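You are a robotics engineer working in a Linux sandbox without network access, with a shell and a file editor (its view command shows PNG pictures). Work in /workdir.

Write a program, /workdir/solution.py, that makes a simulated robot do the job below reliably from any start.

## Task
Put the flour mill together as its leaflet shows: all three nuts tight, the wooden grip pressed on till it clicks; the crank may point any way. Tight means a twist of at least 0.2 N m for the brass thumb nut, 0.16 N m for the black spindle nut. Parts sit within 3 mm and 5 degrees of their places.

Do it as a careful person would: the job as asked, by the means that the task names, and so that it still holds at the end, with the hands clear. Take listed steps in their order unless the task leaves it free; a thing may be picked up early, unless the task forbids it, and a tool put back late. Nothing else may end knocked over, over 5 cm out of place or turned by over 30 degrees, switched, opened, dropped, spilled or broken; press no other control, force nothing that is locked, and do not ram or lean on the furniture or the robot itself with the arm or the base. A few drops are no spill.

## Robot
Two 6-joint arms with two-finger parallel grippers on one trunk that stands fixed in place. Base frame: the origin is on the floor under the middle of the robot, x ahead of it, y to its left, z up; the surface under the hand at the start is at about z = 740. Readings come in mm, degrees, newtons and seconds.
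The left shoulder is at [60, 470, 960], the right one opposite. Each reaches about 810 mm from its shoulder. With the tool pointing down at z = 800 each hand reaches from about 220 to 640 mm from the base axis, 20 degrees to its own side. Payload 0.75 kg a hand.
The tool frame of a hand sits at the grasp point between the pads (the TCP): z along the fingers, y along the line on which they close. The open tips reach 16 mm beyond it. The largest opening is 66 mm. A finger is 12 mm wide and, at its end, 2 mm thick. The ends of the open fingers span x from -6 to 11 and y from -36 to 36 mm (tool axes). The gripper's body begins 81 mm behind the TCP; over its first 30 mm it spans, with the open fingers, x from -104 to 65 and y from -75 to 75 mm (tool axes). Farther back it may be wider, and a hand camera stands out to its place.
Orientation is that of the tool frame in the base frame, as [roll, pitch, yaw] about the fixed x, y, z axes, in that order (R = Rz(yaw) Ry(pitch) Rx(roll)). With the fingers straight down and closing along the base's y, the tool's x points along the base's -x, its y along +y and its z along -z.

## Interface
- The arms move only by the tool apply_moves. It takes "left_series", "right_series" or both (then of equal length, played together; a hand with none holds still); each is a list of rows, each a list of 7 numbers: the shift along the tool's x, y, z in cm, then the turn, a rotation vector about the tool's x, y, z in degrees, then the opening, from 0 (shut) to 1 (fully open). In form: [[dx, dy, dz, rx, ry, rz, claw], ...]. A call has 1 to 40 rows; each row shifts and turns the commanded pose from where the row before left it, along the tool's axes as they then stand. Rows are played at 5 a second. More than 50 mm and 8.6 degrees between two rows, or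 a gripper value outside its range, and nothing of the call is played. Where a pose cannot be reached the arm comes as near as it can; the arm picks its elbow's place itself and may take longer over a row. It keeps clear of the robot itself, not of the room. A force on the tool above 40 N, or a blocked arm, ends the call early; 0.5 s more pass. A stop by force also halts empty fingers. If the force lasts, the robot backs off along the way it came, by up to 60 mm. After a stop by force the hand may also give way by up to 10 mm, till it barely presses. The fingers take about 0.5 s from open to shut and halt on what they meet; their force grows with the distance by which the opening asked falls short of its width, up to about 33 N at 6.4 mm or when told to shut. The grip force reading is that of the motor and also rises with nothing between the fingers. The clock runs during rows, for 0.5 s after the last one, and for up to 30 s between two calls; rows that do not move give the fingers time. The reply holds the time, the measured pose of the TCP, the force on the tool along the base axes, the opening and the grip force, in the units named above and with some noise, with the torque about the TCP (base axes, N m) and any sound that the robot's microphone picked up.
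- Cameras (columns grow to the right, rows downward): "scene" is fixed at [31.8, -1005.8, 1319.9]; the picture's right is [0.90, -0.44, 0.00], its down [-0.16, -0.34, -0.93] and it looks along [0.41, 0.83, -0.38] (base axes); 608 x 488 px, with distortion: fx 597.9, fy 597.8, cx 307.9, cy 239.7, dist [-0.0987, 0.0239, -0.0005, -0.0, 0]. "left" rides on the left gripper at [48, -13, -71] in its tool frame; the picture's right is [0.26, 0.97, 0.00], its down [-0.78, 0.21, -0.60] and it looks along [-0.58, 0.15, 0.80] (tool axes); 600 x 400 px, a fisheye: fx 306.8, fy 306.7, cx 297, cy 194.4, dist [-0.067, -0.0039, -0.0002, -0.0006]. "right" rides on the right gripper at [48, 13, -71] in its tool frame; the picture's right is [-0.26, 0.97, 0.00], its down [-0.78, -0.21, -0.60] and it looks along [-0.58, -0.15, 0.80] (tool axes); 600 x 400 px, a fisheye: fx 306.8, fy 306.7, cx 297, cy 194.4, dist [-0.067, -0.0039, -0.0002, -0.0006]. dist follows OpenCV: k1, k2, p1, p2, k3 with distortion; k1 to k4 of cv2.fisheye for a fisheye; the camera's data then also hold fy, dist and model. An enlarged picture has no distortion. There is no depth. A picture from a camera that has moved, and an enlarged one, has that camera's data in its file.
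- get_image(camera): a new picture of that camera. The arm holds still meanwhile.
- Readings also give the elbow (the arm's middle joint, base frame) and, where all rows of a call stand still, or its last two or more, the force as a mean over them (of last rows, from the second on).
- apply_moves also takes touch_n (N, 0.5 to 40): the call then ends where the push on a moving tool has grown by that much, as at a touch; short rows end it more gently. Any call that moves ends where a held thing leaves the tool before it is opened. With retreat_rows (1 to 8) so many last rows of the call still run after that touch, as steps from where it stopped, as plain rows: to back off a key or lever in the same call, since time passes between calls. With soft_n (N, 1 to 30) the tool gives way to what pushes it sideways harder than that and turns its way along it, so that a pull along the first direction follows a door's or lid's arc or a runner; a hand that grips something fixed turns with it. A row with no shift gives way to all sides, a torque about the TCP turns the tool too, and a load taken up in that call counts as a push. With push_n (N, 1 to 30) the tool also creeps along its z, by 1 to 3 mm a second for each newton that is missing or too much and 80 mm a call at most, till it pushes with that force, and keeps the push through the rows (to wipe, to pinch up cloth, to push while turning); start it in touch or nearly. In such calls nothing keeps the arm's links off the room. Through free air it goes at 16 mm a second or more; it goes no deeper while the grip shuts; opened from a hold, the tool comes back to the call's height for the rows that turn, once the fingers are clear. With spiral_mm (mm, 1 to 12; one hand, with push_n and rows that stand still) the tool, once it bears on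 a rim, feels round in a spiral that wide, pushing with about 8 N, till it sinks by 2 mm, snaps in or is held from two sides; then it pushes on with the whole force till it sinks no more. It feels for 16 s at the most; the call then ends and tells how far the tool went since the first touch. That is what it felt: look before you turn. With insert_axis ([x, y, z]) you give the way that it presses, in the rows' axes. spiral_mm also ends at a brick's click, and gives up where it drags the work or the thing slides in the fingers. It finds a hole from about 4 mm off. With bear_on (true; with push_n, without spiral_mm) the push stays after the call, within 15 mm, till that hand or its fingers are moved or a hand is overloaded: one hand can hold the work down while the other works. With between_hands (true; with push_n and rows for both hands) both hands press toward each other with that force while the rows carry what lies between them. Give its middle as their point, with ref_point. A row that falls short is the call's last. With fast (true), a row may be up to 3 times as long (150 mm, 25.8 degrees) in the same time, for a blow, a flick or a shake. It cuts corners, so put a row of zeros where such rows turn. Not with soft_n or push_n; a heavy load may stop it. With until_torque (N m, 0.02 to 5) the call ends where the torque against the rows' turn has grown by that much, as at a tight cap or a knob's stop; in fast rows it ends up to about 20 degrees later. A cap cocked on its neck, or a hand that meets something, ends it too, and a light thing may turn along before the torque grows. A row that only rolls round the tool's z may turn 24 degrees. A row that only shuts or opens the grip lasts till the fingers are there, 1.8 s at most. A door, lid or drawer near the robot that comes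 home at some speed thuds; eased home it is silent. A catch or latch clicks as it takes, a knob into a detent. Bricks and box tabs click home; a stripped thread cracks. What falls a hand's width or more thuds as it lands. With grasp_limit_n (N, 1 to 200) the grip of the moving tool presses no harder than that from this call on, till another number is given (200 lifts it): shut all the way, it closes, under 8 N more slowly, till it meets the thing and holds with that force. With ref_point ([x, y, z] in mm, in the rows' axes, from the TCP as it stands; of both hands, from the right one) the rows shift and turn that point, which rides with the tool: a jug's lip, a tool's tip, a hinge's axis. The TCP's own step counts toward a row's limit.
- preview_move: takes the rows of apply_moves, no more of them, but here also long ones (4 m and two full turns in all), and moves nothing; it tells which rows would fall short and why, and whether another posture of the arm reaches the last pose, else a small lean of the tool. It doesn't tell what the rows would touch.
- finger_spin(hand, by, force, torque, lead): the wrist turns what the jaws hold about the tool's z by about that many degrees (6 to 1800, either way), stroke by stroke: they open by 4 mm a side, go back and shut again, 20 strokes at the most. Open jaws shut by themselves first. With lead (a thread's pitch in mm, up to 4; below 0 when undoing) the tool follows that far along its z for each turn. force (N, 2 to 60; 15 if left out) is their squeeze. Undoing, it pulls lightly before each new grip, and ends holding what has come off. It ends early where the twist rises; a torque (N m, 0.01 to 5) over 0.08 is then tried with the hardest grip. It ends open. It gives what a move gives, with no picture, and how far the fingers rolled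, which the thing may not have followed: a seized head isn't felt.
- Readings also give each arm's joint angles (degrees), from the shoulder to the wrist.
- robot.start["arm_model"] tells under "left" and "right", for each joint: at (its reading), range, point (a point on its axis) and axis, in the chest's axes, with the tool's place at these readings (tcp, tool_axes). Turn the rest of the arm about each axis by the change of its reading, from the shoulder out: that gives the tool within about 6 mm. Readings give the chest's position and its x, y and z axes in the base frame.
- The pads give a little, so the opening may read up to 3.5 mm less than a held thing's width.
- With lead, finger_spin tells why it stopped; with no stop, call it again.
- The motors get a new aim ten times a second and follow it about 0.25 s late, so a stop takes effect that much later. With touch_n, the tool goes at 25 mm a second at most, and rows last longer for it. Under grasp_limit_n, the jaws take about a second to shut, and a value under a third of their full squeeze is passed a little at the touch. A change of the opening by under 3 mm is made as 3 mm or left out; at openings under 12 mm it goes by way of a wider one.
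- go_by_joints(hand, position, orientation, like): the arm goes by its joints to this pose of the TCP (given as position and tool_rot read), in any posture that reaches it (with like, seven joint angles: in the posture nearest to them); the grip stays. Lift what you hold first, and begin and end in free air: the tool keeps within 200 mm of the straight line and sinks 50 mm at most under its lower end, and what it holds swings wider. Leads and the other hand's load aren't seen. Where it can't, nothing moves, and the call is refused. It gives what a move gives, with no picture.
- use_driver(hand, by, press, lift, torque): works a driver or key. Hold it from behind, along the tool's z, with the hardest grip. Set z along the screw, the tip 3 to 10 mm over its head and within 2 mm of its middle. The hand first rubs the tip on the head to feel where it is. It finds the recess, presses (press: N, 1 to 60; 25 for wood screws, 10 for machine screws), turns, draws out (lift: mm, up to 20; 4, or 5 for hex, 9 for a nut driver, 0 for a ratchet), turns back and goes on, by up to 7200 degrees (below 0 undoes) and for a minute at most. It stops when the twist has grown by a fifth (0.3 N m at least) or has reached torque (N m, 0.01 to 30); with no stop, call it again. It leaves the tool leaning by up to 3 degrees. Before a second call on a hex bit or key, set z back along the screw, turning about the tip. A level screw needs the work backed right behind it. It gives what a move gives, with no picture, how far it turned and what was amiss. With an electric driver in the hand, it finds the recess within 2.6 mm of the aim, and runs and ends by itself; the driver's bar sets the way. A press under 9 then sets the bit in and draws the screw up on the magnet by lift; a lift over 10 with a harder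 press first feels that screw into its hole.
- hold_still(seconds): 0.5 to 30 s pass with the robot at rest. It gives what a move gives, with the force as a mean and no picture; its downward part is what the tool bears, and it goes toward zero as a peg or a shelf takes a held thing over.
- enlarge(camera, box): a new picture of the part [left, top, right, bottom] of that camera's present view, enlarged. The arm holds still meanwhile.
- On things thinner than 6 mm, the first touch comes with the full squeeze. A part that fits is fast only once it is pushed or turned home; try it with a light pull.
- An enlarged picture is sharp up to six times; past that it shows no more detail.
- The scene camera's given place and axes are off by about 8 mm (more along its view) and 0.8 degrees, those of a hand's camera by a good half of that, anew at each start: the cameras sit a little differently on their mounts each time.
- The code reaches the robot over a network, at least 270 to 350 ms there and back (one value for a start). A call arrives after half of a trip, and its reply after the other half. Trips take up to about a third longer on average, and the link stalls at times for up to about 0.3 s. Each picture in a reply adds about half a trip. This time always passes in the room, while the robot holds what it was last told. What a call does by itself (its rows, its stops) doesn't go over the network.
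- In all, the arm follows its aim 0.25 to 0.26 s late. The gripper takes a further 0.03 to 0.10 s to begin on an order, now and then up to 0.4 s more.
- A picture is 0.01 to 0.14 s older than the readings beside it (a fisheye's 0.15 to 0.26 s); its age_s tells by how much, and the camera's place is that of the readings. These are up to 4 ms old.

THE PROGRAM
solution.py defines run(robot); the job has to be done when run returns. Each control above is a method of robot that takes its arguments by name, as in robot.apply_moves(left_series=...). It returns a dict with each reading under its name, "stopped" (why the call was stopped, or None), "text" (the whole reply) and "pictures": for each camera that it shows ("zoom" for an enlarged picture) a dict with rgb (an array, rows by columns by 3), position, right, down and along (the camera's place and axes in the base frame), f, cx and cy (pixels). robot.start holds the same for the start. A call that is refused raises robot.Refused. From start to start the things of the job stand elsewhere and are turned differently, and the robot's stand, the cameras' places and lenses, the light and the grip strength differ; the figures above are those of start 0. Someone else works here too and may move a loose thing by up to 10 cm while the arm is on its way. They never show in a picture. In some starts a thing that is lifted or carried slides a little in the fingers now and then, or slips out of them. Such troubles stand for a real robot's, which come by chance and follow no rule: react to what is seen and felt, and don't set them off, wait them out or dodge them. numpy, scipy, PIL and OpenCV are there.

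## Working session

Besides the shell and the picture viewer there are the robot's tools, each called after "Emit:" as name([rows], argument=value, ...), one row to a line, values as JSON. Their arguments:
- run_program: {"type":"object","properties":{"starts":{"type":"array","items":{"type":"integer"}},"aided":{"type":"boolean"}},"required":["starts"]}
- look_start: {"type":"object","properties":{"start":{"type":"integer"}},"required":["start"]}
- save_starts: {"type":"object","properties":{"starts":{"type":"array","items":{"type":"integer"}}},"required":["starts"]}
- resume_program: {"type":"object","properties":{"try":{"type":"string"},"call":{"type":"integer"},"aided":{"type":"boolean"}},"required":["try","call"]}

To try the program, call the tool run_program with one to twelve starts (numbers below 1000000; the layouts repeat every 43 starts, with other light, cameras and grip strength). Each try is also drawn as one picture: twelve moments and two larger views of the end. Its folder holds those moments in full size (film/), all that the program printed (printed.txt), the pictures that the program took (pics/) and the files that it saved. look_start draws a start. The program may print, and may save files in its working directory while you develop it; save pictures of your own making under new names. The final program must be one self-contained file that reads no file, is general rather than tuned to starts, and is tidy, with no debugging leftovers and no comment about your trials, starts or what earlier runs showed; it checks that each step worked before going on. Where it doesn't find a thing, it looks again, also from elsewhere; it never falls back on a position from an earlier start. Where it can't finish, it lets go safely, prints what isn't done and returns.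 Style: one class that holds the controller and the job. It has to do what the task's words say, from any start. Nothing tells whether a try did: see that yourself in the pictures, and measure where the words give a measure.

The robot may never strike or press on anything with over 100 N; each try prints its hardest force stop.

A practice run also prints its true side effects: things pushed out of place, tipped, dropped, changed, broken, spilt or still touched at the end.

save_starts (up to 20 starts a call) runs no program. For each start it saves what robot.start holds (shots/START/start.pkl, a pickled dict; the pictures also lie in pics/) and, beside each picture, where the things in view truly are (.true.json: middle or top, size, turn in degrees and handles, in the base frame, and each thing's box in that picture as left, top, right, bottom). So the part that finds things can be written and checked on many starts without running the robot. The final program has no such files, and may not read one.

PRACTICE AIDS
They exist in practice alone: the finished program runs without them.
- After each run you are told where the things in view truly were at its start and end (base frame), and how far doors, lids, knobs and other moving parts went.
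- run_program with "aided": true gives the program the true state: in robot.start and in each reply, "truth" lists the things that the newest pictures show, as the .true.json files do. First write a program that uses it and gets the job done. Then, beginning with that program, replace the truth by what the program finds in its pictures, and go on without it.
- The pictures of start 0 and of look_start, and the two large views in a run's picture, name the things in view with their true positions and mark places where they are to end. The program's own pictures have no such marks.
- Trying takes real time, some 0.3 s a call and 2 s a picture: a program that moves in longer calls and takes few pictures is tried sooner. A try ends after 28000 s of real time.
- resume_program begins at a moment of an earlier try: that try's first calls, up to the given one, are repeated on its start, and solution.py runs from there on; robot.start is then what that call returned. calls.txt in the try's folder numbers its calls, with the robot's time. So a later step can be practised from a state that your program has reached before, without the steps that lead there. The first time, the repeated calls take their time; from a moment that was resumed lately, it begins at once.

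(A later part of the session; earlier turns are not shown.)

```bash
cd /workdir && cat src/a_geometry.py src/d_arms.py
```

```text
from functools import lru_cache
from itertools import combinations
from types import SimpleNamespace as Record

import cv2
import numpy as np
from scipy.optimize import milp
from scipy.spatial import ConvexHull
from scipy.spatial.transform import Rotation

X, Y, Z = np.eye(3)
inv = np.linalg.inv
norm = np.linalg.norm


# ---------------------------------------------------------------- frames (4 x 4; mm and degrees)

def frame(shift=(0, 0, 0), turn=(0, 0, 0)):
    pose = np.eye(4)
    pose[:3, :3] = cv2.Rodrigues(np.radians(np.array(turn, float)))[0]
    pose[:3, 3] = shift
    return pose


def flat(x, y, z, yaw=0.0):
    return frame((x, y, z), (0, 0, yaw))


def nudge(pose, six):
    """The pose shifted and turned about its own origin, along the axes of its parent."""
    moved = frame(turn=six[3:]) @ pose
    moved[:3, 3] = pose[:3, 3] + six[:3]
    return moved


def nudges(pose, sixes):
    moved = np.tile(pose, (len(sixes), 1, 1))
    moved[:, :3, :3] = Rotation.from_rotvec(sixes[:, 3:], degrees=True).as_matrix() @ pose[:3, :3]
    moved[:, :3, 3] += sixes[:, :3]
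    return moved


def gap(pose, start):
    """The six numbers that nudge start to pose."""
    turn = Rotation.from_matrix(pose[:3, :3] @ start[:3, :3].T).as_rotvec(degrees=True)
    return np.r_[pose[:3, 3] - start[:3, 3], turn]


def carry(pose, points):
    return np.asarray(points, float) @ pose[:3, :3].T + pose[:3, 3]


def heading(pose):
    return np.degrees(np.arctan2(pose[1, 0], pose[0, 0]))


def lean(pose):
    return np.degrees(np.arccos(np.clip(pose[2, 2], -1, 1)))


def bearing(vector):
    return np.degrees(np.arctan2(vector[1], vector[0]))


def pointing(position, yaw, tilt=0.0):
    """A tool pose with the fingers down, tipped forward by tilt; the camera trails and looks toward yaw."""
    return flat(*position, yaw) @ frame(turn=(0, 180 - tilt, 0))


def lever(axes, origin):
    """Takes a nudge along these axes and about this origin to a twist about the base's origin."""
    return np.block([[axes, np.radians(np.cross(origin, axes.T).T)], [np.zeros((3, 3)), axes]])


def wrap(angle, period=360.0):
    return (angle + period / 2) % period - period / 2


# ---------------------------------------------------------------- shapes: edges to match, solids that hide

def shape(*pieces, lines=(), walls=(), solids=()):
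    """Joins pieces; lines are (points, tangents), walls are cone sides that show as silhouettes."""
    return Record(lines=[*lines, *(k for p in pieces for k in p.lines)],
                  walls=[*walls, *(k for p in pieces for k in p.walls)],
                  solids=[*solids, *(k for p in pieces for k in p.solids)])


def path(corners, closed=False):
    corners = np.array(corners, float)
    ends = np.roll(corners, -1, 0) if closed else corners[1:]
    lines = []
    for a, b in zip(corners, ends):
        count = max(int(norm(b - a) / 0.5), 1)
        along = (np.arange(count)[:, None] + 0.5) / count
        lines.append((a + along * (b - a), np.tile((b - a) / norm(b - a), (count, 1))))
    return shape(lines=lines)


def circle(radius, z, at=(0, 0), span=(0, 360)):
    angle = np.radians(np.arange(*span, np.degrees(0.5 / radius)))
    cos, sin = np.cos(angle), np.sin(angle)
    return shape(lines=[(np.c_[at[0] + radius * cos, at[1] + radius * sin, 0 * cos + z], np.c_[-sin, cos, 0 * cos])])


def hull(points):
    corners = np.array(points, float)
    return shape(solids=[Record(corners=corners, planes=np.unique(ConvexHull(corners).equations.round(5), axis=0))])


def level(outline, z):
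    return [(x, y, z) for x, y in outline]


def prism(outline, low, high):
    return shape(path(level(outline, low), True), path(level(outline, high), True),
                 *(path([(x, y, low), (x, y, high)]) for x, y in outline),
                 hull(level(outline, low) + level(outline, high)))


def oblong(x0, x1, y0, y1):
    return [(x0, y0), (x1, y0), (x1, y1), (x0, y1)]


def block(x0, x1, y0, y1, z0, z1):
    return hull(level(oblong(x0, x1, y0, y1), z0) + level(oblong(x0, x1, y0, y1), z1))


def rounded(corners, radii):
    """A convex outline, given anticlockwise, with its corners rounded."""
    corners, points = np.array(corners, float), []
    for before, corner, after, radius in zip(np.roll(corners, 1, 0), corners, np.roll(corners, -1, 0), radii):
        back, on = (before - corner) / norm(before - corner), (after - corner) / norm(after - corner)
        centre = corner + radius * (back + on) / np.sqrt(1 - (back @ on) ** 2)
        first = np.radians(bearing(-back) - 90)
        points += [centre + radius * np.array([np.cos(a), np.sin(a)])
                   for a in np.linspace(first, first + np.arccos(-back @ on), 7)]
    return points


def hexagon(flats):
    return [(flats / 3 ** 0.5 * np.cos(a), flats / 3 ** 0.5 * np.sin(a)) for a in np.arange(6) * np.pi / 3]


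def turned(outer, bore=None, rings=(), at=(0, 0)):
    """A body of revolution from (radius, height) lists; rings are the circles that show as edges."""
    outer = np.array(outer, float)
    bore = np.array(bore or [(0, outer[0, 1]), (0, outer[-1, 1])], float)
    walls = [(*at, *a, *b) for a, b in zip(outer, outer[1:]) if b[1] - a[1] > 3]
    return shape(*(circle(r, z, at) for r, z in rings), walls=walls,
                 solids=[Record(planes=None, at=np.array(at, float), outer=outer, bore=bore)])


def outline(model, eye):
    """Points and tangents of the model's edges and silhouettes, for an eye in the model's frame."""
    lines = list(model.lines)
    for x, y, r0, z0, r1, z1 in model.walls:
        away = np.hypot(eye[0] - x, eye[1] - y)
        cos = (r0 + (r1 - r0) / (z1 - z0) * (eye[2] - z0)) / max(away, 1e-6)
        for side in (-1, 1) if abs(cos) < 1 else ():
            angle = np.arctan2(eye[1] - y, eye[0] - x) + side * np.arccos(cos)
            lines += path([(x + r * np.cos(angle), y + r * np.sin(angle), z) for r, z in ((r0, z0), (r1, z1))]).lines
    return np.vstack([k[0] for k in lines]), np.vstack([k[1] for k in lines])


def hidden(model, points, eye, margin):
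    """Which points the model, grown by margin, hides from the eye (all in the model's frame)."""
    ray = eye - points
    mask = np.zeros(len(points), bool)
    for solid in model.solids:
        planes = solid.planes
        if planes is None:
            (x, y), r = solid.at, solid.outer[:, 0].max()
            planes = np.array([[1, 0, 0, -x - r], [-1, 0, 0, x - r], [0, 1, 0, -y - r], [0, -1, 0, y - r],
                               [0, 0, 1, -solid.outer[-1, 1]], [0, 0, -1, solid.outer[0, 1]]])
        rate = ray @ planes[:, :3].T
        rate[np.abs(rate) < 1e-9] = 1e-9
        cut = (margin - points @ planes[:, :3].T - planes[:, 3]) / rate
        enter = np.where(rate < 0, cut, 0).max(1).clip(0)
        leave = np.where(rate > 0, cut, 1).min(1).clip(None, 1)
        met = np.flatnonzero(enter < leave)
        if solid.planes is None and len(met):
            steps = enter[met, None] + (leave - enter)[met, None] * np.linspace(0, 1, 24)
            probe = points[met, None] + steps[..., None] * ray[met, None]
            radius = norm(probe[..., :2] - solid.at, axis=-1)
            bore = np.interp(probe[..., 2], solid.bore[:, 1], solid.bore[:, 0])
            beyond = radius > np.interp(probe[..., 2], solid.outer[:, 1], solid.outer[:, 0]) + margin
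            met = met[~beyond.all(1) & ~((radius < bore - margin) & (bore > 0)).all(1)]
        mask[met] = True
    return mask


def distance(model, points):
    """A lower bound on how far each point lies outside the model's solids (below 0 inside)."""
    least = np.full(len(points), np.inf)
    for solid in model.solids:
        if solid.planes is None:
            radius, z = norm(points[:, :2] - solid.at, axis=1), points[:, 2]
            away = np.max([radius - np.interp(z, solid.outer[:, 1], solid.outer[:, 0]),
                           z - solid.outer[-1, 1], solid.outer[0, 1] - z], 0)
        else:
            away = (points @ solid.planes[:, :3].T + solid.planes[:, 3]).max(1)
        least = np.minimum(least, away)
    return least


def skeleton(model):
    """Points a few millimetres apart on the model's edges and sides."""
    return np.vstack([outline(model, 1e4 * eye)[0][::6] for eye in (X, Y)])


# ---------------------------------------------------------------- the arms' kinematics

MOTORS = [0, 1, 3, 4, 5, 6]
SAG = np.array([0, -1.05, -0.45, 0, 0, 0])          # aim less angle of a joint in the middle of its play
PLAY = np.array([0.1, 0.72, 0.3, 0.12, 0.15, 0.15])  # friction holds a joint this far to either side
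REACH = 594                                          # from the shoulder to the wrist
WRIST = 200                                          # from the wrist to the TCP
FLAWS = np.array([1, 1, 1, 2.5, 2.5, 2.5, 4, 4, 3, 1, 2, 10, 10] + [0.6] * 3 + [0.12] * 3)
DRIFT = slice(13, 19)


def reading(reply, hand):
    pose = frame(reply[hand + "_position"])
    pose[:3, :3] = Rotation.from_euler("xyz", reply[hand + "_tool_rot"], degrees=True).as_matrix()
    return pose


def make_arm(start, hand):
    model, chest, tool = start["arm_model"][hand], frame(start["chest position"]), np.eye(4)
    chest[:3, :3] = np.transpose(start["chest axes"])
    tool[:3, :3], tool[:3, 3] = Rotation.from_matrix(np.transpose(model["tool_axes"])).as_matrix(), model["tcp"]
    axes = np.array(model["axis"])[MOTORS] @ chest[:3, :3].T
    pivots, rest = carry(chest, np.array(model["point"])[MOTORS]), np.array(model["at"])[MOTORS]
    return Record(rest=rest, pivots=pivots, axes=axes / norm(axes, axis=1)[:, None], tool=chest @ tool,
                  shoulder=pivots[1], mount=inv(reading(start, hand)) @ camera_pose(start["pictures"][hand]),
                  joints=rest, read=reading(start, hand), slack=np.zeros(6), strain=np.zeros(6),
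                  flaws=np.zeros(len(FLAWS)), opening=66.0, width=66.0, held=None)


def forward(arm, joints):
    """The tool's pose as the motors read it, and how each of the arm's flaws nudges it.

    The flaws are the joints' offsets (so the first six columns are the Jacobian), a shift of the arm's foot,
    the give of four joints under weight, and a drift that stands for the rest.
    """
    pose, pivots, axes = np.eye(4), [], []
    for pivot, axis, angle in zip(arm.pivots, arm.axes, joints - arm.rest):
        pivots.append(carry(pose, pivot))
        axes.append(pose[:3, :3] @ axis)
        turn = frame(turn=axis * angle)
        turn[:3, 3] = pivot - turn[:3, :3] @ pivot
        pose = pose @ turn
    pose, pivots, axes = pose @ arm.tool, np.array(pivots), np.array(axes)
    jacobian = np.vstack([np.radians(np.cross(axes, pose[:3, 3] - pivots)).T, axes.T])
    loads = np.cross(axes, carry(pose, -0.6 * WRIST * Z) - pivots)[:, 2] / 1000
    return pose, np.c_[jacobian, np.eye(6, 3), (jacobian * loads)[:, 1:5], np.eye(6)]


def inverse(arm, goal, joints, flaws):
    for _ in range(20):
        pose, effects = forward(arm, joints)
        step = np.linalg.lstsq(effects[:, :6], gap(goal, nudge(pose, effects @ flaws)), rcond=1e-3)[0]
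        joints = joints + step * min(1, 15 / (abs(step).max() + 1e-9))
        if abs(step).max() < 0.005:
            break
    return joints


def overreach(arm, pose):
    """How far the wrist lies beyond the arm's reach, measured level."""
    offset = carry(pose, -WRIST * Z) - arm.shoulder
    return norm(offset[:2]) - np.sqrt(max(REACH ** 2 - offset[2] ** 2, 0))


def wrist_state(arm, pose):
    """By how many degrees the tool has to tip down to keep clear of a straight wrist, and the wrist's roll."""
    offset = carry(pose, -WRIST * Z) - arm.shoulder
    upper, fore, span = norm(arm.pivots[2] - arm.shoulder), norm(arm.pivots[4] - arm.pivots[2]), norm(offset)
    dip = np.arccos(min((span ** 2 + fore ** 2 - upper ** 2) / (2 * span * fore), 1)) - np.arcsin(offset[2] / span)
    forearm = (flat(0, 0, 0, bearing(offset)) @ frame(turn=(0, np.degrees(dip), 0)))[:3, :3]
    _, aside, up = pose[:3, 2] @ forearm
    hinge = np.cross(forearm[:, 0], pose[:3, 2]) @ pose[:3, :3]
    return np.degrees(0.24 - 3 * aside ** 2 + up), bearing((hinge[1], hinge[0]))


def outward(arm, pose):
    return bearing(pose[:3, 3] - arm.shoulder)


def facing(pose):
    """The yaw of a tool pose, as pointing takes it."""
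    return bearing(pose[:3, 1]) - 90


def viewpoint(arm, target, yaw, tilt, away):
    """The tool pose from which the hand's camera looks straight at a target that far away."""
    pose = pointing((0, 0, 0), yaw, tilt)
    pose[:3, 3] = target - carry(pose @ arm.mount, away * Z)
    return pose


def blend(arm, start, goal, share, position):
    """A tool pose at a position, turned part of the way from start to goal; the wrist rolls the way that it can."""
    yaws = [outward(arm, pose) + wrap(facing(pose) - outward(arm, pose)) for pose in (start, goal)]
    first, last = (flat(0, 0, 0, -yaw) @ pose for pose, yaw in zip((start, goal), yaws))
    pose = flat(0, 0, 0, yaws[0] + share * (yaws[1] - yaws[0])) @ frame(turn=share * gap(last, first)[3:]) @ first
    pose[:3, 3] = position
    return pose


def other(hand):
    return HANDS[hand == "left"]
```

```bash
cd /workdir && cat src/c_pictures.py src/e_core.py
```

```text
# ---------------------------------------------------------------- pictures

BLURS = (1.5, 2, 3, 4, 6, 8, 12)
SCATTER = np.vstack([np.zeros(6), np.random.default_rng(0).normal(size=(4000, 6))])


def camera_pose(picture):
    pose = np.eye(4)
    pose[:3, :3] = Rotation.from_matrix(np.c_[picture["right"], picture["down"], picture["along"]]).as_matrix()
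    pose[:3, 3] = picture["position"]
    return pose


def make_view(picture, camera):
    return Record(camera=camera, rgb=np.asarray(picture["rgb"], np.float32), blurred={}, grains={},
                  f=np.array([picture["f"], picture.get("fy", picture["f"])], np.float32),
                  centre=np.array([picture["cx"], picture["cy"]], np.float32),
                  model=picture.get("model"), dist=np.array(picture.get("dist", ()), np.float32))


def project(view, points):
    """Pixels of points given in the camera's frame."""
    x, y, z = points[..., 0], points[..., 1], points[..., 2]
    if view.model == "fisheye":
        off = np.hypot(x, y) + 1e-6
        angle = np.arctan2(off, z)
        scale = angle / off * (1 + angle ** 2 * np.polyval(view.dist[::-1], angle ** 2))
    else:
        scale = 1 / np.maximum(z, 1e-2)
        if view.model:
            square = np.minimum((x * x + y * y) * scale * scale, 1)
            scale = scale * (1 + square * (view.dist[0] + square * view.dist[1]))
    return points[..., :2] * scale[..., None] * view.f + view.centre


def inside(view, pixels, border):
    height, width = view.rgb.shape[:2]
    u, v = pixels[..., 0], pixels[..., 1]
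    within = (u > border) & (v > border) & (u < width - 1 - border) & (v < height - 1 - border)
    if view.model == "fisheye":
        within &= np.hypot(u - view.centre[0], v - view.centre[1]) < 0.95 * view.f[0]
    return within


def read(image, pixels):
    pixels = pixels.astype(np.float32).reshape(len(pixels), -1, 2)
    return cv2.remap(image, pixels, None, cv2.INTER_LINEAR, borderMode=cv2.BORDER_REPLICATE)


def normals(view, pose, points, tangents):
    pixels = project(view, carry(pose, points))
    along = project(view, carry(pose, points + 0.5 * tangents)) - pixels
    step = norm(along, axis=-1)
    return pixels, along[..., ::-1] * [1, -1] / (step[..., None] + 1e-9), step


def visible(view, model, pose, others, spacing=4.0):
    """Edge samples in plain sight; others are (shape, pose, margin), all poses in the camera's frame."""
    points, tangents = outline(model, inv(pose)[:3, 3])
    pixels, _, step = normals(view, pose, points, tangents)
    step = np.where(inside(view, pixels, 4) & (carry(pose, points)[:, 2] > 5), np.minimum(step, spacing), 0)
    keep = np.diff(np.floor(np.cumsum(step) / spacing), prepend=0) > 0
    points, tangents = points[keep], tangents[keep]
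    for other, place, margin in [(model, pose, -0.3), *others]:
        into = inv(place)
        keep = ~hidden(other, carry(into @ pose, points), into[:3, 3], margin)
        points, tangents = points[keep], tangents[keep]
    return points, tangents


def blurred(view, blur):
    if blur not in view.blurred:
        view.blurred[blur] = cv2.GaussianBlur(view.rgb, (0, 0), blur)
    return view.blurred[blur]


def grain(view, blur):
    """Edge directions as (cos, sin) of the double angle, near unit length on any clear edge."""
    if blur not in view.grains:
        image = np.log(blurred(view, blur) + 25)
        dx, dy = (cv2.Sobel(image, -1, *order, scale=blur / 8) for order in ((1, 0), (0, 1)))
        xx, yy, xy = (dx * dx).sum(-1), (dy * dy).sum(-1), (dx * dy).sum(-1)
        view.grains[blur] = np.dstack([xx - yy, 2 * xy]) / (xx + yy + 0.035 ** 2)[..., None]
    return view.grains[blur]


def agreement(view, poses, points, tangents, blur):
    """For each of many poses, how well the picture's edges run along the samples (1 at best)."""
    field, scores = grain(view, blur), []
    points, ahead = points.astype(np.float32), (points + tangents).astype(np.float32)
    for first in range(0, len(poses), 1000):
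        batch = np.asarray(poses[first:first + 1000], np.float32)
        turn, shift = batch[:, :3, :3].transpose(0, 2, 1), batch[:, None, :3, 3]
        pixels = project(view, points @ turn + shift)
        along = project(view, ahead @ turn + shift) - pixels
        seen = read(field, pixels)
        u, v = along[..., 0], along[..., 1]
        score = (seen[..., 0] * (v * v - u * u) - 2 * seen[..., 1] * u * v) / (u * u + v * v + 1e-9)
        scores.append((score * inside(view, pixels, 1)).mean(1))
    return np.concatenate(scores)


def nearest_edges(view, pixels, normal, reach):
    """Offsets along the normals to the likeliest edge within reach, and how clear each is (0 to 1)."""
    blur = max(1, round(reach / 5))
    across = np.arange(-reach - blur, reach + blur + 0.01, blur / 2)
    grid = (pixels[:, None, None] + across[:, None, None] * normal[:, None, None]
            + np.arange(-3, 4, 1.5)[:, None] * (normal[:, ::-1] * [1, -1])[:, None, None])
    profile = read(blurred(view, blur), grid).reshape(len(pixels), len(across), -1, 3).mean(2)
    slope = norm(profile[:, 2:] - profile[:, :-2], axis=-1)
    clear = slope / (slope + 1.5 + 0.02 * profile[:, 1:-1].mean(-1))
    peak = (slope[:, 1:-1] >= slope[:, :-2]) & (slope[:, 1:-1] > slope[:, 2:])
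    worth = peak * clear[:, 1:-1] ** 2 * np.exp(-0.5 * (across[2:-2] / reach * 1.2) ** 2)
    row, best = np.arange(len(pixels)), worth.argmax(1) + 1
    before, top, after = slope[row, best - 1], slope[row, best], slope[row, best + 1]
    between = (0.5 * (before - after) / (before - 2 * top + after - 1e-9)).clip(-1, 1)
    return across[best + 1] + between * blur / 2, np.where(worth.max(1) > 0, clear[row, best], 0)


def slopes(view, pose, points, tangents):
    """The samples' pixels and normals, and how far a nudge of the pose moves each along its normal."""
    pixels, normal, _ = normals(view, pose, points, tangents)
    spots = carry(pose, points)
    pull = np.array([((project(view, spots + 0.1 * axis) - pixels) * normal).sum(-1) for axis in np.eye(3)]).T / 0.1
    return pixels, normal, np.c_[pull, np.radians(np.cross(spots - pose[:3, 3], pull))]


def peaks(scores, places, count, apart):
    """Indices of the best scores whose places lie some way apart."""
    order, found = np.argsort(-scores)[:3000], []
    while len(order) and len(found) < count:
        found.append(order[0])
        order = order[norm(places[order] - places[order[0]], axis=1) > apart]
    return found


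def align(view, model, pose, others, covariance):
    """Fits a shape to the picture's edges, round a pose in the camera's frame whose nudge has this covariance.

    The nudge is basis @ unknowns, where the unknowns had unit variance and now have the covariance given back.
    """
    points, tangents = visible(view, model, pose, others)
    if len(points) < 12:
        return None
    basis = np.linalg.cholesky(covariance + np.diag([0.03] * 3 + [0.01] * 3) ** 2)
    effects = slopes(view, pose, points, tangents)[2] @ basis
    powers, axes = np.linalg.eigh(effects.T @ effects / len(points))
    basis, spans = basis @ axes, np.sqrt(np.maximum(powers, 1e-9))
    few = slice(None, None, len(points) // 100 + 1)
    blurs = [blur for blur in BLURS if np.prod(2 * np.floor(3 * spans / blur + 0.3) + 1) > 2000]
    blurs = BLURS[:len(blurs) + 1][::-1]
    pool = SCATTER * np.minimum(1.3, 3 * spans / blurs[0])
    for blur in (blurs[0], *blurs):
        scores = agreement(view, nudges(pose, pool @ basis.T), points[few], tangents[few], blur) - 0.006 * (pool ** 2).sum(1)
        seeds = pool[peaks(scores, pool * spans, 12, 1.5 * blur)]
        pool = (seeds[:, None] + SCATTER[:120] * np.minimum(0.7, 0.6 * blur / spans)).reshape(-1, 6)
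    fits = [refine(view, model, pose, others, basis, seed, 8) for seed in seeds[:3]]
    best = max(fits, key=merit)
    return max([best] + [refine(view, model, pose, others, basis, best.unknowns, reach) for reach in (8, 24)], key=merit)


def merit(fit):
    return fit.score - 0.006 * fit.unknowns @ fit.unknowns


def refine(view, model, pose, others, basis, unknowns, reach):
    scale = view.f[0] / norm(pose[:3, 3])
    finest, noise = max(2.0, 0.55 * scale), np.hypot(0.5, 0.12 * scale)
    for number, reach in enumerate(np.geomspace(max(reach, 1.5 * finest), finest, 5)):
        placed = nudge(pose, basis @ unknowns)
        if number in (0, 3):
            points, tangents = visible(view, model, placed, others)
        if len(points) < 12:
            return Record(score=0.0, count=0, unknowns=unknowns, basis=basis, covariance=np.eye(6), pose=placed)
        pixels, normal, rows = slopes(view, placed, points, tangents)
        offsets, clear = nearest_edges(view, pixels, normal, reach)
        rows, change = rows @ basis, np.zeros(6)
        for width in np.array([0.7, 0.5, 0.4, 0.4]) * reach:
            weights = (clear / noise / (1 + ((offsets - rows @ change) / width) ** 2)) ** 2 / max(1, len(points) / 80)
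            information = np.eye(6) + rows.T @ (weights[:, None] * rows)
            change = np.linalg.solve(information, rows.T @ (weights * offsets) - unknowns)
        unknowns = unknowns + change
    placed = nudge(pose, basis @ unknowns)
    score = agreement(view, [placed], points, tangents, 1.5 if scale < 4 else 2)[0]
    return Record(score=score, count=len(points), unknowns=unknowns, basis=basis, covariance=inv(information), pose=placed)


def sweep(view, model, rest, period, camera, allowed, others):
    """Likely poses of a shape anywhere in an enlarged picture that allowed(spots) permits, the best first.

    The shape lies as the pose rest has it, but for a level shift and a turn that repeats every period degrees.
    """
    eye, into, level = camera[:3, 3], inv(camera), rest[2, 3]
    height, width = view.rgb.shape[:2]

    def ground(pixels):
        rays = np.c_[(pixels - view.centre) / view.f, np.ones(len(pixels))] @ camera[:3, :3].T
        return eye + rays * ((level - eye[2]) / np.minimum(rays[:, 2], -0.05))[:, None]

    def polished(pose):
        points, tangents = visible(view, model, into @ pose, others, 7)
        share = len(points) / max(len(visible(view, model, into @ pose, [], 7)[0]), 1)
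        if len(points) < 8:
            return 0, pose
        for size in (blur, blur / 2):
            batch = nudges(pose, SCATTER[:150] * [size / scale, size / scale, 2, 0.5, 0.5, 50 * size / radius * bool(period)])
            score = agreement(view, into @ batch, points, tangents, max(size / 2, 1.5))
            pose = batch[score.argmax()]
        return score.max() * share ** 0.3, pose

    middle = ground(np.array([[width / 2, height / 2]]))[0]
    scale = view.f[0] / norm(middle - eye)
    radius = scale * norm(carry(rest, skeleton(model))[:, :2], axis=1).max()
    blur = min(BLURS[1:], key=lambda size: abs(np.log(size * 13 / radius)))
    spots = ground(np.mgrid[0:width:1.3 * blur, 0:height:1.3 * blur].reshape(2, -1).T)
    spots = spots[allowed(spots)]
    poses, scores = [np.zeros((0, 4, 4))], [[]]
    for turn in np.arange(0, period or 1, np.degrees(1.5 * blur / radius)) if len(spots) else ():
        points, tangents = visible(view, model, into @ flat(*middle[:2], 0, bearing(middle - eye) + turn) @ rest, [])
        few = slice(None, None, len(points) // 70 + 1)
        batch = nudges(rest, np.c_[spots[:, :2], 0 * spots, bearing((spots - eye).T) + turn])
        score = agreement(view, into @ batch, points[few], tangents[few], blur)
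        best = np.argsort(-score)[:600 if period < 90 else 100]
        poses.append(batch[best])
        scores.append(score[best])
    poses = np.concatenate(poses)
    places = np.c_[poses[:, :2, 3], poses[:, :2, 1] * (30 if period > 90 else 0)]
    found = [polished(pose) for pose in poses[peaks(np.concatenate(scores), places, 30, 8)]]
    return [pose for score, pose in sorted(found, key=lambda pair: -pair[0]) if score > 0.25]
class Setback(Exception):
    """A step did not work out."""


class MillAssembler:
    """Keeps a Kalman filter over arms, cameras and parts, and puts the mill together by it."""

    def __init__(self, robot):
        self.robot, self.reply = robot, robot.start
        self.items, self.covariance, self.places = {}, np.zeros((0, 0)), {}
        self.arms = {hand: make_arm(robot.start, hand) for hand in HANDS}
        self.lenses = {camera: make_view(picture, camera + " camera") for camera, picture in robot.start["pictures"].items()}
        self.enter("scene camera", None, camera_pose(robot.start["pictures"]["scene"]), [8] * 3 + [0.7] * 3)
        for hand, arm in self.arms.items():
            self.enter(hand, None, None, FLAWS)
            self.enter(hand + " camera", hand, arm.mount, [4.5] * 3 + [0.4] * 3)
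            self.enter(hand + " fingers", hand, np.eye(4), [0.2] * 3 + [0.1] * 3)
        self.note(robot.start)

    # ------------------------------------------------------------ what is where

    def enter(self, name, parent, pose, spread):
        """Starts afresh what is known of an item: its pose on its parent and the deviations of that."""
        if name in self.items:
            slots = self.items[name].slots
        else:
            slots = len(self.covariance) + np.arange(len(spread))
            self.covariance = np.pad(self.covariance, (0, len(spread)))
        self.items[name] = Record(parent=parent, pose=pose, slots=slots, lost=False)
        self.covariance[slots] = self.covariance[:, slots] = 0
        self.loosen(name, spread)

    def loosen(self, name, spread):
        slots = self.items[name].slots
        self.covariance[slots, slots] += np.square(spread)

    def locate(self, name):
        """An item's pose in the base frame, and the twist that each unknown of the filter gives it."""
        item, twist = self.items[name], np.zeros((6, len(self.covariance)))
        if name in HANDS:
            arm = self.arms[name]
            pose = nudge(arm.read, arm.effects @ arm.flaws)
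            twist[:, item.slots] = lever(np.eye(3), pose[:3, 3]) @ arm.effects
            return pose, twist
        parent, twist = self.locate(item.parent) if item.parent else (np.eye(4), twist)
        pose = parent @ item.pose
        twist[:, item.slots] += lever(parent[:3, :3], pose[:3, 3])
        return pose, twist

    def pose(self, name):
        return self.locate(name)[0]

    def parts(self):
        return [name for name in PARTS if name in self.items and not self.items[name].lost]

    def model(self, name):
        if name in PARTS:
            return SHAPES[PARTS[name].kind]
        return fingers(round(self.arms[self.items[name].parent].width, 1))

    # ------------------------------------------------------------ seeing

    def shoot(self, camera, points=None, least=150):
        """A new picture, enlarged round these points of the base frame if any are given."""
        if points is None:
            picture = self.robot.get_image(camera=camera)["pictures"][camera]
        else:
            whole = self.lenses[camera]
            size = np.array(whole.rgb.shape[1::-1])
            pixels = project(whole, carry(inv(self.pose(camera + " camera")), points)).clip(0, size)
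            half = np.clip((np.ptp(pixels, axis=0).max() + 30) / 2, least / 2, 160)
            middle = ((pixels.min(0) + pixels.max(0)) / 2).clip(half, size - half)
            box = [int(edge) for edge in (*(middle - half), *(middle + half))]
            picture = self.robot.enlarge(camera=camera, box=box)["pictures"]["zoom"]
        if camera in HANDS:
            self.track(camera, camera_pose(picture) @ inv(self.arms[camera].mount))
        return make_view(picture, camera + " camera")

    def screens(self, view, but):
        """All that may hide something in a view, as (shape, pose in the camera's frame, margin)."""
        into = inv(self.pose(view.camera))
        things = [(self.model(name), into @ self.pose(name), -0.3) for name in self.parts() if name != but]
        for hand in HANDS:
            if view.camera != hand + " camera":
                things.append((gripper(round(self.arms[hand].width)), into @ self.pose(hand), 1.0))
            elif but != hand + " fingers":
                things.append((self.model(hand + " fingers"), into @ self.pose(hand), 1.0))
        return things

    def fit(self, view, name, jolt=0):
        """Fits an item to a picture as far as the filter, and a jolt, allow; also tells how its unknowns nudge the item."""
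        (camera, camera_twist), (pose, twist) = self.locate(view.camera), self.locate(name)
        effects = inv(lever(camera[:3, :3], pose[:3, 3])) @ (twist - camera_twist)
        own = effects[:, self.items[name].slots] * jolt
        return align(view, self.model(name), inv(camera) @ pose, self.screens(view, name),
                     effects @ self.covariance @ effects.T + own @ own.T), effects

    def match(self, view, name, least=0.5, jolt=None):
        """Fits an item to a picture and, if its edges are there, learns from it. Gives the score, or None if hidden.

        A jolt is how far the item may have moved since it was last seen; it counts only if it fits much better.
        """
        fit, effects = self.fit(view, name)
        if fit and jolt is not None and merit(fit) < 0.75:
            wide = self.fit(view, name, jolt)[0]
            if wide.score >= least and merit(wide) > merit(fit) + 0.06:
                self.loosen(name, jolt)
                fit = wide
        if fit and fit.score >= least:
            gain = self.covariance @ effects.T @ inv(fit.basis).T
            self.covariance -= gain @ (np.eye(6) - fit.covariance) @ gain.T
            change = gain @ fit.unknowns
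            for key, item in self.items.items():
                if key in HANDS:
                    self.arms[key].flaws += change[item.slots]
                else:
                    item.pose = nudge(item.pose, change[item.slots])
        return fit and fit.score

    def jolt(self, name):
        """How far a part may move unseen: a little in the fingers, more on the table, not at all on the mill."""
        parent, turn = self.items[name].parent, 8 * bool(PARTS[name].period)
        return [7, 1, 7, 4, 12, 4] if parent in HANDS else None if parent else [8, 8, 0.5, 0, 0, turn]

    def look(self, camera, *names, also=(), spots=()):
        """Takes a picture, enlarged round what shows of the named parts and round some points.

        Matches those parts and the ones given also, and tells for each named one whether it was seen there.
        """
        lens, into = self.lenses[camera], inv(self.pose(camera + " camera"))
        points = [carry(self.pose(name), visible(lens, self.model(name), into @ self.pose(name), self.screens(lens, name), 2)[0])
                  for name in names]
        if not sum(map(len, points)):
            return [None] * len(names)
        view = self.shoot(camera, np.vstack([*points, *spots]), 100)
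        scores = {name: self.match(view, name, PARTS[name].least, self.jolt(name)) for name in (*names, *also)}
        return [scores[name] and scores[name] >= PARTS[name].least for name in names]

    # ------------------------------------------------------------ moving

    def track(self, hand, read):
        arm, drift = self.arms[hand], self.items[hand].slots[DRIFT]
        moved = gap(read, arm.read)
        kept = np.exp(-norm(moved[:3]) / 150 - norm(moved[3:]) / 40 - 0.005)
        arm.flaws[DRIFT] *= kept
        self.covariance[drift] *= kept
        self.covariance[:, drift] *= kept
        self.covariance[drift, drift] += (1 - kept ** 2) * FLAWS[DRIFT] ** 2
        arm.read, arm.joints = read, inverse(arm, read, arm.joints, 0 * FLAWS)
        arm.effects = forward(arm, arm.joints)[1]

    def note(self, reply):
        self.reply = reply
        for hand, arm in self.arms.items():
            arm.joints, arm.width = np.array(reply[hand + "_joint angles"])[MOTORS], reply[hand + "_width"]
            self.track(hand, reading(reply, hand))

    def play(self, paths, rest=1, contact=False, **options):
        """Leads each hand through its poses, a row each, with the play of the joints taken up beforehand.

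        In contact, what an arm falls short by is kept as its strain; the next move in free air lets that go.
        """
        series, plans = {}, {}
        for hand, poses in paths.items():
            arm = self.arms[hand]
            joints, slack, rows = arm.joints, arm.slack, []
            aim = joints + slack + arm.strain
            for number, pose in enumerate(poses, 1):
                ahead = inverse(arm, pose, joints, arm.flaws)
                joints, slack = ahead, np.clip(slack + 5 * (ahead - joints), -PLAY, PLAY)
                former, aim = aim, joints + slack + arm.strain * (1 if contact else 1 - number / len(poses))
                rows.append(gap(inv(forward(arm, former + SAG)[0]) @ forward(arm, aim + SAG)[0], np.eye(4)))
            series[hand], plans[hand] = np.array(rows), (arm.joints, aim, slack)
        pieces = np.ceil(np.max([np.maximum(norm(rows[:, :3], axis=1) / 48, norm(rows[:, 3:], axis=1) / 8.4)
                                 for rows in series.values()], 0)).astype(int).clip(1)
        series = {hand: np.vstack([np.repeat(rows / pieces[:, None], pieces, 0), np.zeros((rest, 6))]) / [10, 10, 10, 1, 1, 1]
                  for hand, rows in series.items()}
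        for first in range(0, pieces.sum() + rest, 40):
            self.note(self.robot.apply_moves(**options, **{
                hand + "_series": [[*row, self.arms[hand].opening / 66] for row in rows[first:first + 40].tolist()]
                for hand, rows in series.items()}))
            upset = self.reply["stopped"] or "out of reach" in self.reply["text"]
            if upset:
                break
        for hand, (before, aim, slack) in plans.items():
            arm = self.arms[hand]
            lag = 0 * aim if upset else aim - arm.joints
            sliding = (abs(slack) == PLAY) & (abs(arm.joints - before) > 0.3) & (not upset)
            arm.slack = np.where(sliding, slack, lag.clip(-PLAY, PLAY))
            arm.strain = (lag - arm.slack) * contact
        return not upset

    def route(self, hand, waypoints, pace):
        """Poses a row apart through the waypoints, easing in and out and kept within reach."""
        arm, corners = self.arms[hand], [self.pose(hand), *waypoints]
        marks = [0]
        for start, goal in zip(corners, waypoints):
            turn = 10 * norm(gap(blend(arm, start, goal, 0.1, 0), start)[3:])
            marks.append(marks[-1] + max(norm(gap(goal, start)[:3]) / pace, turn / 6.5, 1e-6))
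        share, poses = np.linspace(0, 1, int(1.25 * marks[-1]) + 3)[1:], []
        for mark in marks[-1] * (share - np.sin(2 * np.pi * share) / (4 * np.pi) * min(1, 5 / (marks[-1] + 3))):
            leg = min(np.searchsorted(marks, mark), len(waypoints)) - 1
            start, goal, part = corners[leg], corners[leg + 1], (mark - marks[leg]) / (marks[leg + 1] - marks[leg])
            pose = blend(arm, start, goal, part, (start + part * (goal - start))[:3, 3])
            for _ in range(3):
                sideways = flat(0, 0, 0, outward(arm, pose))[:3, 1]
                pose = nudge(pose, np.r_[0, 0, 0, 0.8 * sideways * max(wrist_state(arm, pose)[0] - 3, 0)])
            inward = (arm.shoulder - carry(pose, -WRIST * Z)) * [1, 1, 0]
            pose[:3, 3] += inward / norm(inward) * max(overreach(arm, pose) - 4, 0)
            poses.append(pose)
        return poses

    def move(self, goals, pace=30.0, **options):
        paths = {hand: self.route(hand, waypoints, pace) for hand, waypoints in goals.items()}
        count = max(map(len, paths.values()))
        return self.play({hand: [poses[int(np.ceil((k + 1) * len(poses) / count)) - 1] for k in range(count)]
                          for hand, poses in paths.items()}, **options)

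    def squeeze(self, **openings):
        """Sets the opening of one hand or both, in mm."""
        for hand, opening in openings.items():
            self.arms[hand].opening = float(np.clip(opening, 0, 66))
        self.note(self.robot.apply_moves(**{hand + "_series": [[0] * 6 + [self.arms[hand].opening / 66]] * 2 for hand in openings}))
```

```bash
cd /workdir && cat src/f_1_plan.py src/f_2_find.py src/f_3_drag.py
```

```text
    # ------------------------------------------------------------ planning

    def bones(self, name):
        return carry(self.pose(name), BONES[PARTS[name].kind])

    def obstacles(self, near, but=()):
        """The parts round a point, as their points in the base frame and their solids."""
        names = [name for name in self.parts() if name not in but and self.items[name].parent not in HANDS
                 and norm(self.bones(name)[:, :2] - near[:2], axis=1).min() < 200]
        return Record(points=np.vstack([np.zeros((1, 3)), *map(self.bones, names)]),
                      solids=[(self.model(name), inv(self.pose(name))) for name in names])

    def choose(self, hand, options, width, obstacles, floor):
        """The cheapest of (cost, tool poses, tag) once reach and clearance are counted in, as (cost, tag)."""
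        arm, model, best = self.arms[hand], gripper(round(width)), (np.inf, None)
        corners = np.vstack([solid.corners for solid in model.solids])

        def awkward(pose):
            swing, (straight, roll) = abs(wrap(facing(pose) - outward(arm, pose))), wrist_state(arm, pose)
            return (swing * (0.03 + 0.001 * (180 - lean(pose))) + 5 * max(abs(roll) - 150, swing - 160, 0)
                    + max(overreach(arm, pose) + 15, 0) ** 2 / 25 + max(straight + 5, 0) ** 2 / 3)

        def cramped(pose):
            spots = carry(pose, corners)
            room = min(distance(model, carry(inv(pose), obstacles.points)).min(), spots[8:16, 2].min() - floor + 6,
                       spots[32:, 2].min() - floor - 5, *(distance(solid, carry(into, spots)).min() for solid, into in obstacles.solids))
            return 0.15 * max(12 - room, 0) ** 2 + 30 * max(2.5 - room, 0)

        for cost, poses, tag in sorted(((cost + max(map(awkward, poses)), poses, tag) for cost, poses, tag in options),
                                       key=lambda option: option[0]):
            if cost >= best[0]:
                break
            worst = 0
            for pose in poses:
                worst = max(worst, cramped(pose))
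                if cost + worst >= best[0]:
                    break
            else:
                best = cost + worst, tag
        return best

    def seat(self, name, yaw, out=0.0):
        """Where a part belongs, turned by yaw, or that far out along its way."""
        part = PARTS[name]
        return self.pose(part.on) @ flat(*(part.seat + out * part.way), yaw)

    def plan_place(self, name, hand, grasp):
        """The best yaw of the seat for this grasp, and how far above the seat the fingers have to let go."""
        part = PARTS[name]
        early = [0] if part.pitch or name in ("drawer", "grip") else np.arange(0, min(part.gates[0] - 6, 50), 4)
        options = [(0.4 * drop, [self.seat(name, yaw, out) @ grasp for out in (drop, drop + 20, drop + 45, part.gates[0] + 8)
                                 if out <= part.gates[0] + 8], (yaw, drop))
                   for yaw in np.arange(0, 360, part.keyed or 10) for drop in early]
        return self.choose(hand, options, part.width + 6, self.obstacles(self.pose("body")[:3, 3], [name]), self.pose("body")[2, 3])

    def plan_pick(self, name):
        """The hand, and the tool's pose in the part's frame, that suit both the picking and the placing best."""
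        part, pose, plans = PARTS[name], self.pose(name), []
        obstacles = self.obstacles(pose[:3, 3], [name])
        for hand in HANDS:
            for tilt in part.tilts:
                for yaw in part.yaws:
                    rise = (16 - PAD[2]) * np.cos(np.radians(tilt)) + 6 * np.sin(np.radians(tilt))
                    grasp = pointing(part.spot + rise * Z, yaw, tilt) @ frame(-PAD * [not part.pitch, 1, 1])
                    turns = [flat(0, 0, 0, turn) @ grasp for turn in np.arange(0, 360, 10 if part.width > 50 else part.period or 10)]
                    cost, turned_grasp = self.choose(hand, [(0.35 * tilt, [pose @ turn], turn) for turn in turns],
                                                     min(part.width + 20, 66), obstacles, self.bones(name)[:, 2].min())
                    plans.append((cost, hand, turned_grasp))
        best = (np.inf, None, None)
        for cost, hand, grasp in sorted(plans, key=lambda plan: plan[0]):
            if cost < best[0]:
                best = min(best, (cost + self.plan_place(name, hand, grasp)[0], hand, grasp), key=lambda plan: plan[0])
        return best

    def flight(self, hand, goal):
        """Waypoints that take a hand and its load to a goal, over all that stands on the way."""
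        arm, start = self.arms[hand], self.pose(hand)
        load = carry(self.items[arm.held].pose, BONES[PARTS[arm.held].kind]) if arm.held else np.zeros((0, 3))
        load = np.vstack([load, [0, 0, 16]])
        hang = max(-(load @ pose[2, :3]).min() for pose in (start, goal))
        span = max(norm((load @ pose[:2, :3].T), axis=1).max() for pose in (start, goal))
        share = np.linspace(0, 1, int(norm(gap(goal, start)[:2]) / 30) + 2)
        spots = start[:3, 3] + share[:, None] * (goal - start)[:3, 3]
        tops = np.vstack([self.bones(name) for name in self.parts() if name != arm.held] + [np.zeros(3)])
        aside = norm(tops[:, :2] - spots[:, None, :2], axis=2)
        needs = (tops[:, 2] - 1.2 * np.maximum(aside - max(span + 45, 110), 0)).max(1).clip(TABLE + 106) + hang + 20
        spots[:, 2] = np.maximum(spots[:, 2], needs)
        for k in range(1, len(spots) - 1):
            spots[k, 2] = max(spots[k, 2], min(spots[:k, 2].max(), spots[k:, 2].max()))
        return [blend(arm, start, goal, part, spot) for part, spot in zip(share, spots)] + [goal]

    def travel(self, hand, goal, also=None):
        """Takes a hand to a goal while the other may go to its own."""
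        goals = {hand: goal} if also is None else {hand: goal, other(hand): also}
        if not self.move({hand: self.flight(hand, goal) for hand, goal in goals.items()}):
            self.check_hold(hand)
            if self.reply["stopped"]:
                raise Setback("the way was blocked")

    def post(self, hand):
        """Where an idle hand waits, with its camera on the mill."""
        centre, arm = self.pose("body")[:3, 3], self.arms[hand]
        return viewpoint(arm, centre + 150 * Z, bearing(centre - arm.shoulder), 30, 310)

    # ------------------------------------------------------------ finding the parts

    def station(self, hand, spot, away=400):
        """The tool pose from which a hand's camera overlooks a spot on the table."""
        arm = self.arms[hand]
        return viewpoint(arm, np.r_[spot, TABLE], bearing(spot - arm.shoulder[:2]), 0, away)

    def trial(self, view, kind, pose):
        """Fits a shape to a picture near a pose in the base frame, without learning from it."""
        (camera, twist), model, radius = self.locate(view.camera), SHAPES[kind], norm(BONES[kind][:, :2], axis=1).max()
        into, tilt = inv(camera), 0.5 + np.sqrt(np.diag(twist @ self.covariance @ twist.T)[3:5].max())
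        axes, ray = np.kron(np.eye(2), into[:3, :3]), np.r_[carry(into, pose[:3, 3]), 0, 0, 0]
        spread = [1 + 0.03 * radius] * 3 + [tilt, tilt, max(3, 180 / radius)]
        fit = align(view, model, into @ pose, self.screens(view, None),
                    axes * np.square(spread) @ axes.T + np.outer(ray, ray) * (9 / norm(ray)) ** 2)
        if not fit:
            return Record(kind=kind, pose=pose, score=0.0)
        showing = min(fit.count / max(len(visible(view, model, fit.pose, [])[0]), 1), 1)
        return Record(kind=kind, pose=camera @ fit.pose, score=merit(fit) * showing ** 0.3)

    def guesses(self, hand, pictures, names):
        """What may be one of the named parts in the first of some pictures; close-ups check it and join the pictures."""
        wide, camera, known, found = pictures[0], self.pose(hand + " camera"), self.things(), []

        def allowed(spots):
            free = norm(spots[:, :2] - self.arms[hand].shoulder[:2], axis=1) < 730
            for thing in known:
                free[free] = distance(SHAPES[thing.kind], carry(inv(thing.pose), spots[free] + 5 * Z)) > 0
            return free

        for kind, period in {PARTS[name].kind: PARTS[name].period for name in names}.items():
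            poses = sweep(wide, SHAPES[kind], flat(0, 0, TABLE + 10 * (kind != "body")), period, camera, allowed, self.screens(wide, None))
            rough = [guess for guess in (self.trial(wide, kind, pose) for pose in poses[:8])
                     if guess.score > 0.35 and not any(overlap(guess, thing) for thing in known)]
            scores, places = np.array([guess.score for guess in rough]), np.array([guess.pose[:2, 3] for guess in rough])
            for best in peaks(scores, places, 4, 12):
                points = carry(rough[best].pose, BONES[kind])
                views = [view for view in pictures[1:] if inside(view, project(view, carry(inv(camera), points)), 10).all()
                         and (view.f[0] > 4 * self.lenses[hand].f[0] or np.ptp(points, axis=0).max() > 90)]
                if not views:
                    views = [self.shoot(hand, points, 100)]
                    pictures += views
                found.append(self.trial(max(views, key=lambda view: view.f[0]), kind, rough[best].pose))
        return found

    def things(self):
        return [Record(kind=PARTS[name].kind, pose=self.pose(name)) for name in self.parts()]

    def missing(self, names):
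        return [name for name in names if name not in self.parts()]

    def adopt(self, guesses, names, least):
        """Shares the guesses out among the missing parts and enters those that score well enough."""
        names, known = self.missing(names), self.things()
        open_guesses = [guess for guess in guesses if guess.score > 0.4 and not any(overlap(guess, thing) for thing in known)]
        for guess in best_choice(open_guesses, [PARTS[name].kind for name in names]):
            if guess.score >= least:
                name = next(name for name in self.missing(names) if PARTS[name].kind == guess.kind)
                pose = flat(*guess.pose[:2, 3], max(guess.pose[2, 3], TABLE), heading(guess.pose))
                self.enter(name, None, pose, [8, 8, 4, 0.05, 0.05, 5 * bool(PARTS[name].period)])
        return len(self.missing(names)) < len(names)

    def search(self, names, spots, away=400):
        """Overlooks spots on the table in turn until the named parts are found."""
        guesses = []
        for spot in np.array(spots, float):
            if not self.missing(names):
                return
            hand = HANDS[int(spot[1] < 0)]
            self.travel(hand, self.station(hand, spot, away), self.post(other(hand)) if "body" in self.parts() else None)
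            if "body" in self.parts():
                self.look(hand, "body")
            pictures = [self.shoot(hand, np.r_[spot, TABLE] + 0.44 * away * np.array([X, Y, -X, -Y]))]
            for _ in range(2):
                guesses += self.guesses(hand, pictures, self.missing(names))
                if not self.adopt(guesses, names, 0.8):
                    break
        self.adopt(guesses, names, 0.56)

    def find(self, name):
        """Looks for a lost part round its last place, then for all loose parts all over the table."""
        last = self.items[name].pose[:2, 3] if name in self.items else np.array([550, 0])
        self.search([name], [last])
        self.search([name], last + [(0, 70), (0, -70), (-70, 0)], 340)
        if self.missing([name]):
            self.survey()
        if self.missing([name]):
            raise Setback(f"the {name} was not found")

    def survey(self):
        loose = [name for name in PARTS if name != "body" and name not in self.mounted()]
        for name in set(loose) & set(self.items):
            self.items[name].lost = True
        for spots, away in ROUNDS:
            self.search(loose, spots, away)

    def find_mill(self):
        """Finds the mill's body, and tells its front from its back by the mouth for the drawer."""
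        for spots, away in [([(550, 40), (550, -40)], 400), *ROUNDS]:
            self.search(["body"], spots, away)
        if self.missing(["body"]):
            raise Setback("the mill's body was not found")
        body, mouths = self.pose("body"), []
        body = flat(*body[:2, 3], TABLE, wrap(heading(body), 180))
        self.enter("body", None, body, [20, 20, 1, 0.05, 0.05, 4])
        self.move({hand: self.flight(hand, self.station(hand, body[:2, 3])) for hand in HANDS})
        for hand in HANDS:
            view = self.shoot(hand, self.bones("body"))
            self.match(view, "body")
            pose = inv(self.pose(view.camera)) @ self.pose("body")
            mouths.append(agreement(view, [pose], *outline(MOUTH, X), 2)[0])
        if max(mouths) < 0.3:
            self.items["body"].pose = self.pose("body") @ flat(0, 0, 0, 180)
        say("mouths", mouths)

    # ------------------------------------------------------------ bringing the mill within reach

    def fetch_mill(self, stand):
        """Slides the mill along the table by its side rods, to an x, y and heading."""
        for _ in range(9):
            body = self.pose("body")
            way, turn = stand[:2] - body[:2, 3], wrap(stand[2] - heading(body))
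            if norm(way) < 15 and abs(turn) < 8:
                return
            legs = np.ceil(max(norm(way) / 125, abs(turn) / 38))
            self.drag(flat(*(body[:2, 3] + way / [legs, 1]), body[2, 3], heading(body) + turn / legs))
        raise Setback("the mill could not be brought within reach")

    def rod_grasp(self, hand, goal):
        """The side rod nearer to a hand, and a grasp of it whose pads face the pull; both in the mill's frame."""
        body, arm = self.pose("body"), self.arms[hand]
        side = 1 if (body[1, 1] > 0) == (hand == "left") else -1
        rod, options = np.array([0, 64 * side, 80]), []
        for tilt in (30, 37, 44, 52):
            for swing in range(-60, 61, 10):
                grasp = pointing(rod, swing - 90 * side, tilt)
                options.append((0.2 * abs(swing) + 0.1 * tilt, [body @ grasp, goal @ grasp, blend(
                    arm, body @ grasp, goal @ grasp, 0.5, carry((body + goal) / 2, rod))], grasp))
        return rod, self.choose(hand, options, 30, self.obstacles(body[:3, 3], ["body"]), body[2, 3])[1]

    def drag(self, goal):
        rods, grasps = zip(*(self.rod_grasp(hand, goal) for hand in HANDS))

        def holding(body, back=0.0):
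            return {hand: [body @ grasp @ frame((0, 0, -back))] for hand, grasp in zip(HANDS, grasps)}

        self.move({hand: self.flight(hand, poses[0]) for hand, poses in holding(self.pose("body"), 70).items()})
        for hand in HANDS:
            if not self.look(hand, "body")[0]:
                raise Setback("the mill is not where it was")
        for arm in self.arms.values():
            arm.opening = 36
        self.move(holding(self.pose("body")), 15)
        self.squeeze(left=0, right=0)
        start = body = self.pose("body")
        spots = [carry(inv(self.pose(hand)) @ body, rod) for hand, rod in zip(HANDS, rods)]
        held = all(1 < arm.width < 9 for arm in self.arms.values())
        for share in (0.3, 0.65, 1, 1):
            if held and (norm(gap(goal, body)[:2]) > 7 or abs(gap(goal, body)[5]) > 5):
                held = self.move(holding(flat(0, 0, 3) @ nudge(start, share * gap(goal, start))), 10, contact=True)
                left, right = (carry(self.pose(hand), spot) for hand, spot in zip(HANDS, spots))
                body = flat(*(left + right)[:2] / 2, body[2, 3], bearing((left - right) * rods[0][1]) - 90)
        self.enter("body", None, body, [6, 6, 1, 0.1, 0.1, 4] if held else [15, 15, 1, 0.1, 0.1, 8])
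        self.move({hand: [self.pose(hand)] for hand in HANDS})
        self.squeeze(left=36, right=36)
        self.move({hand: [self.pose(hand) @ frame((0, 0, -70))] for hand in HANDS})
        self.squeeze(left=66, right=66)
        for hand in HANDS:
            self.look(hand, "body")
```

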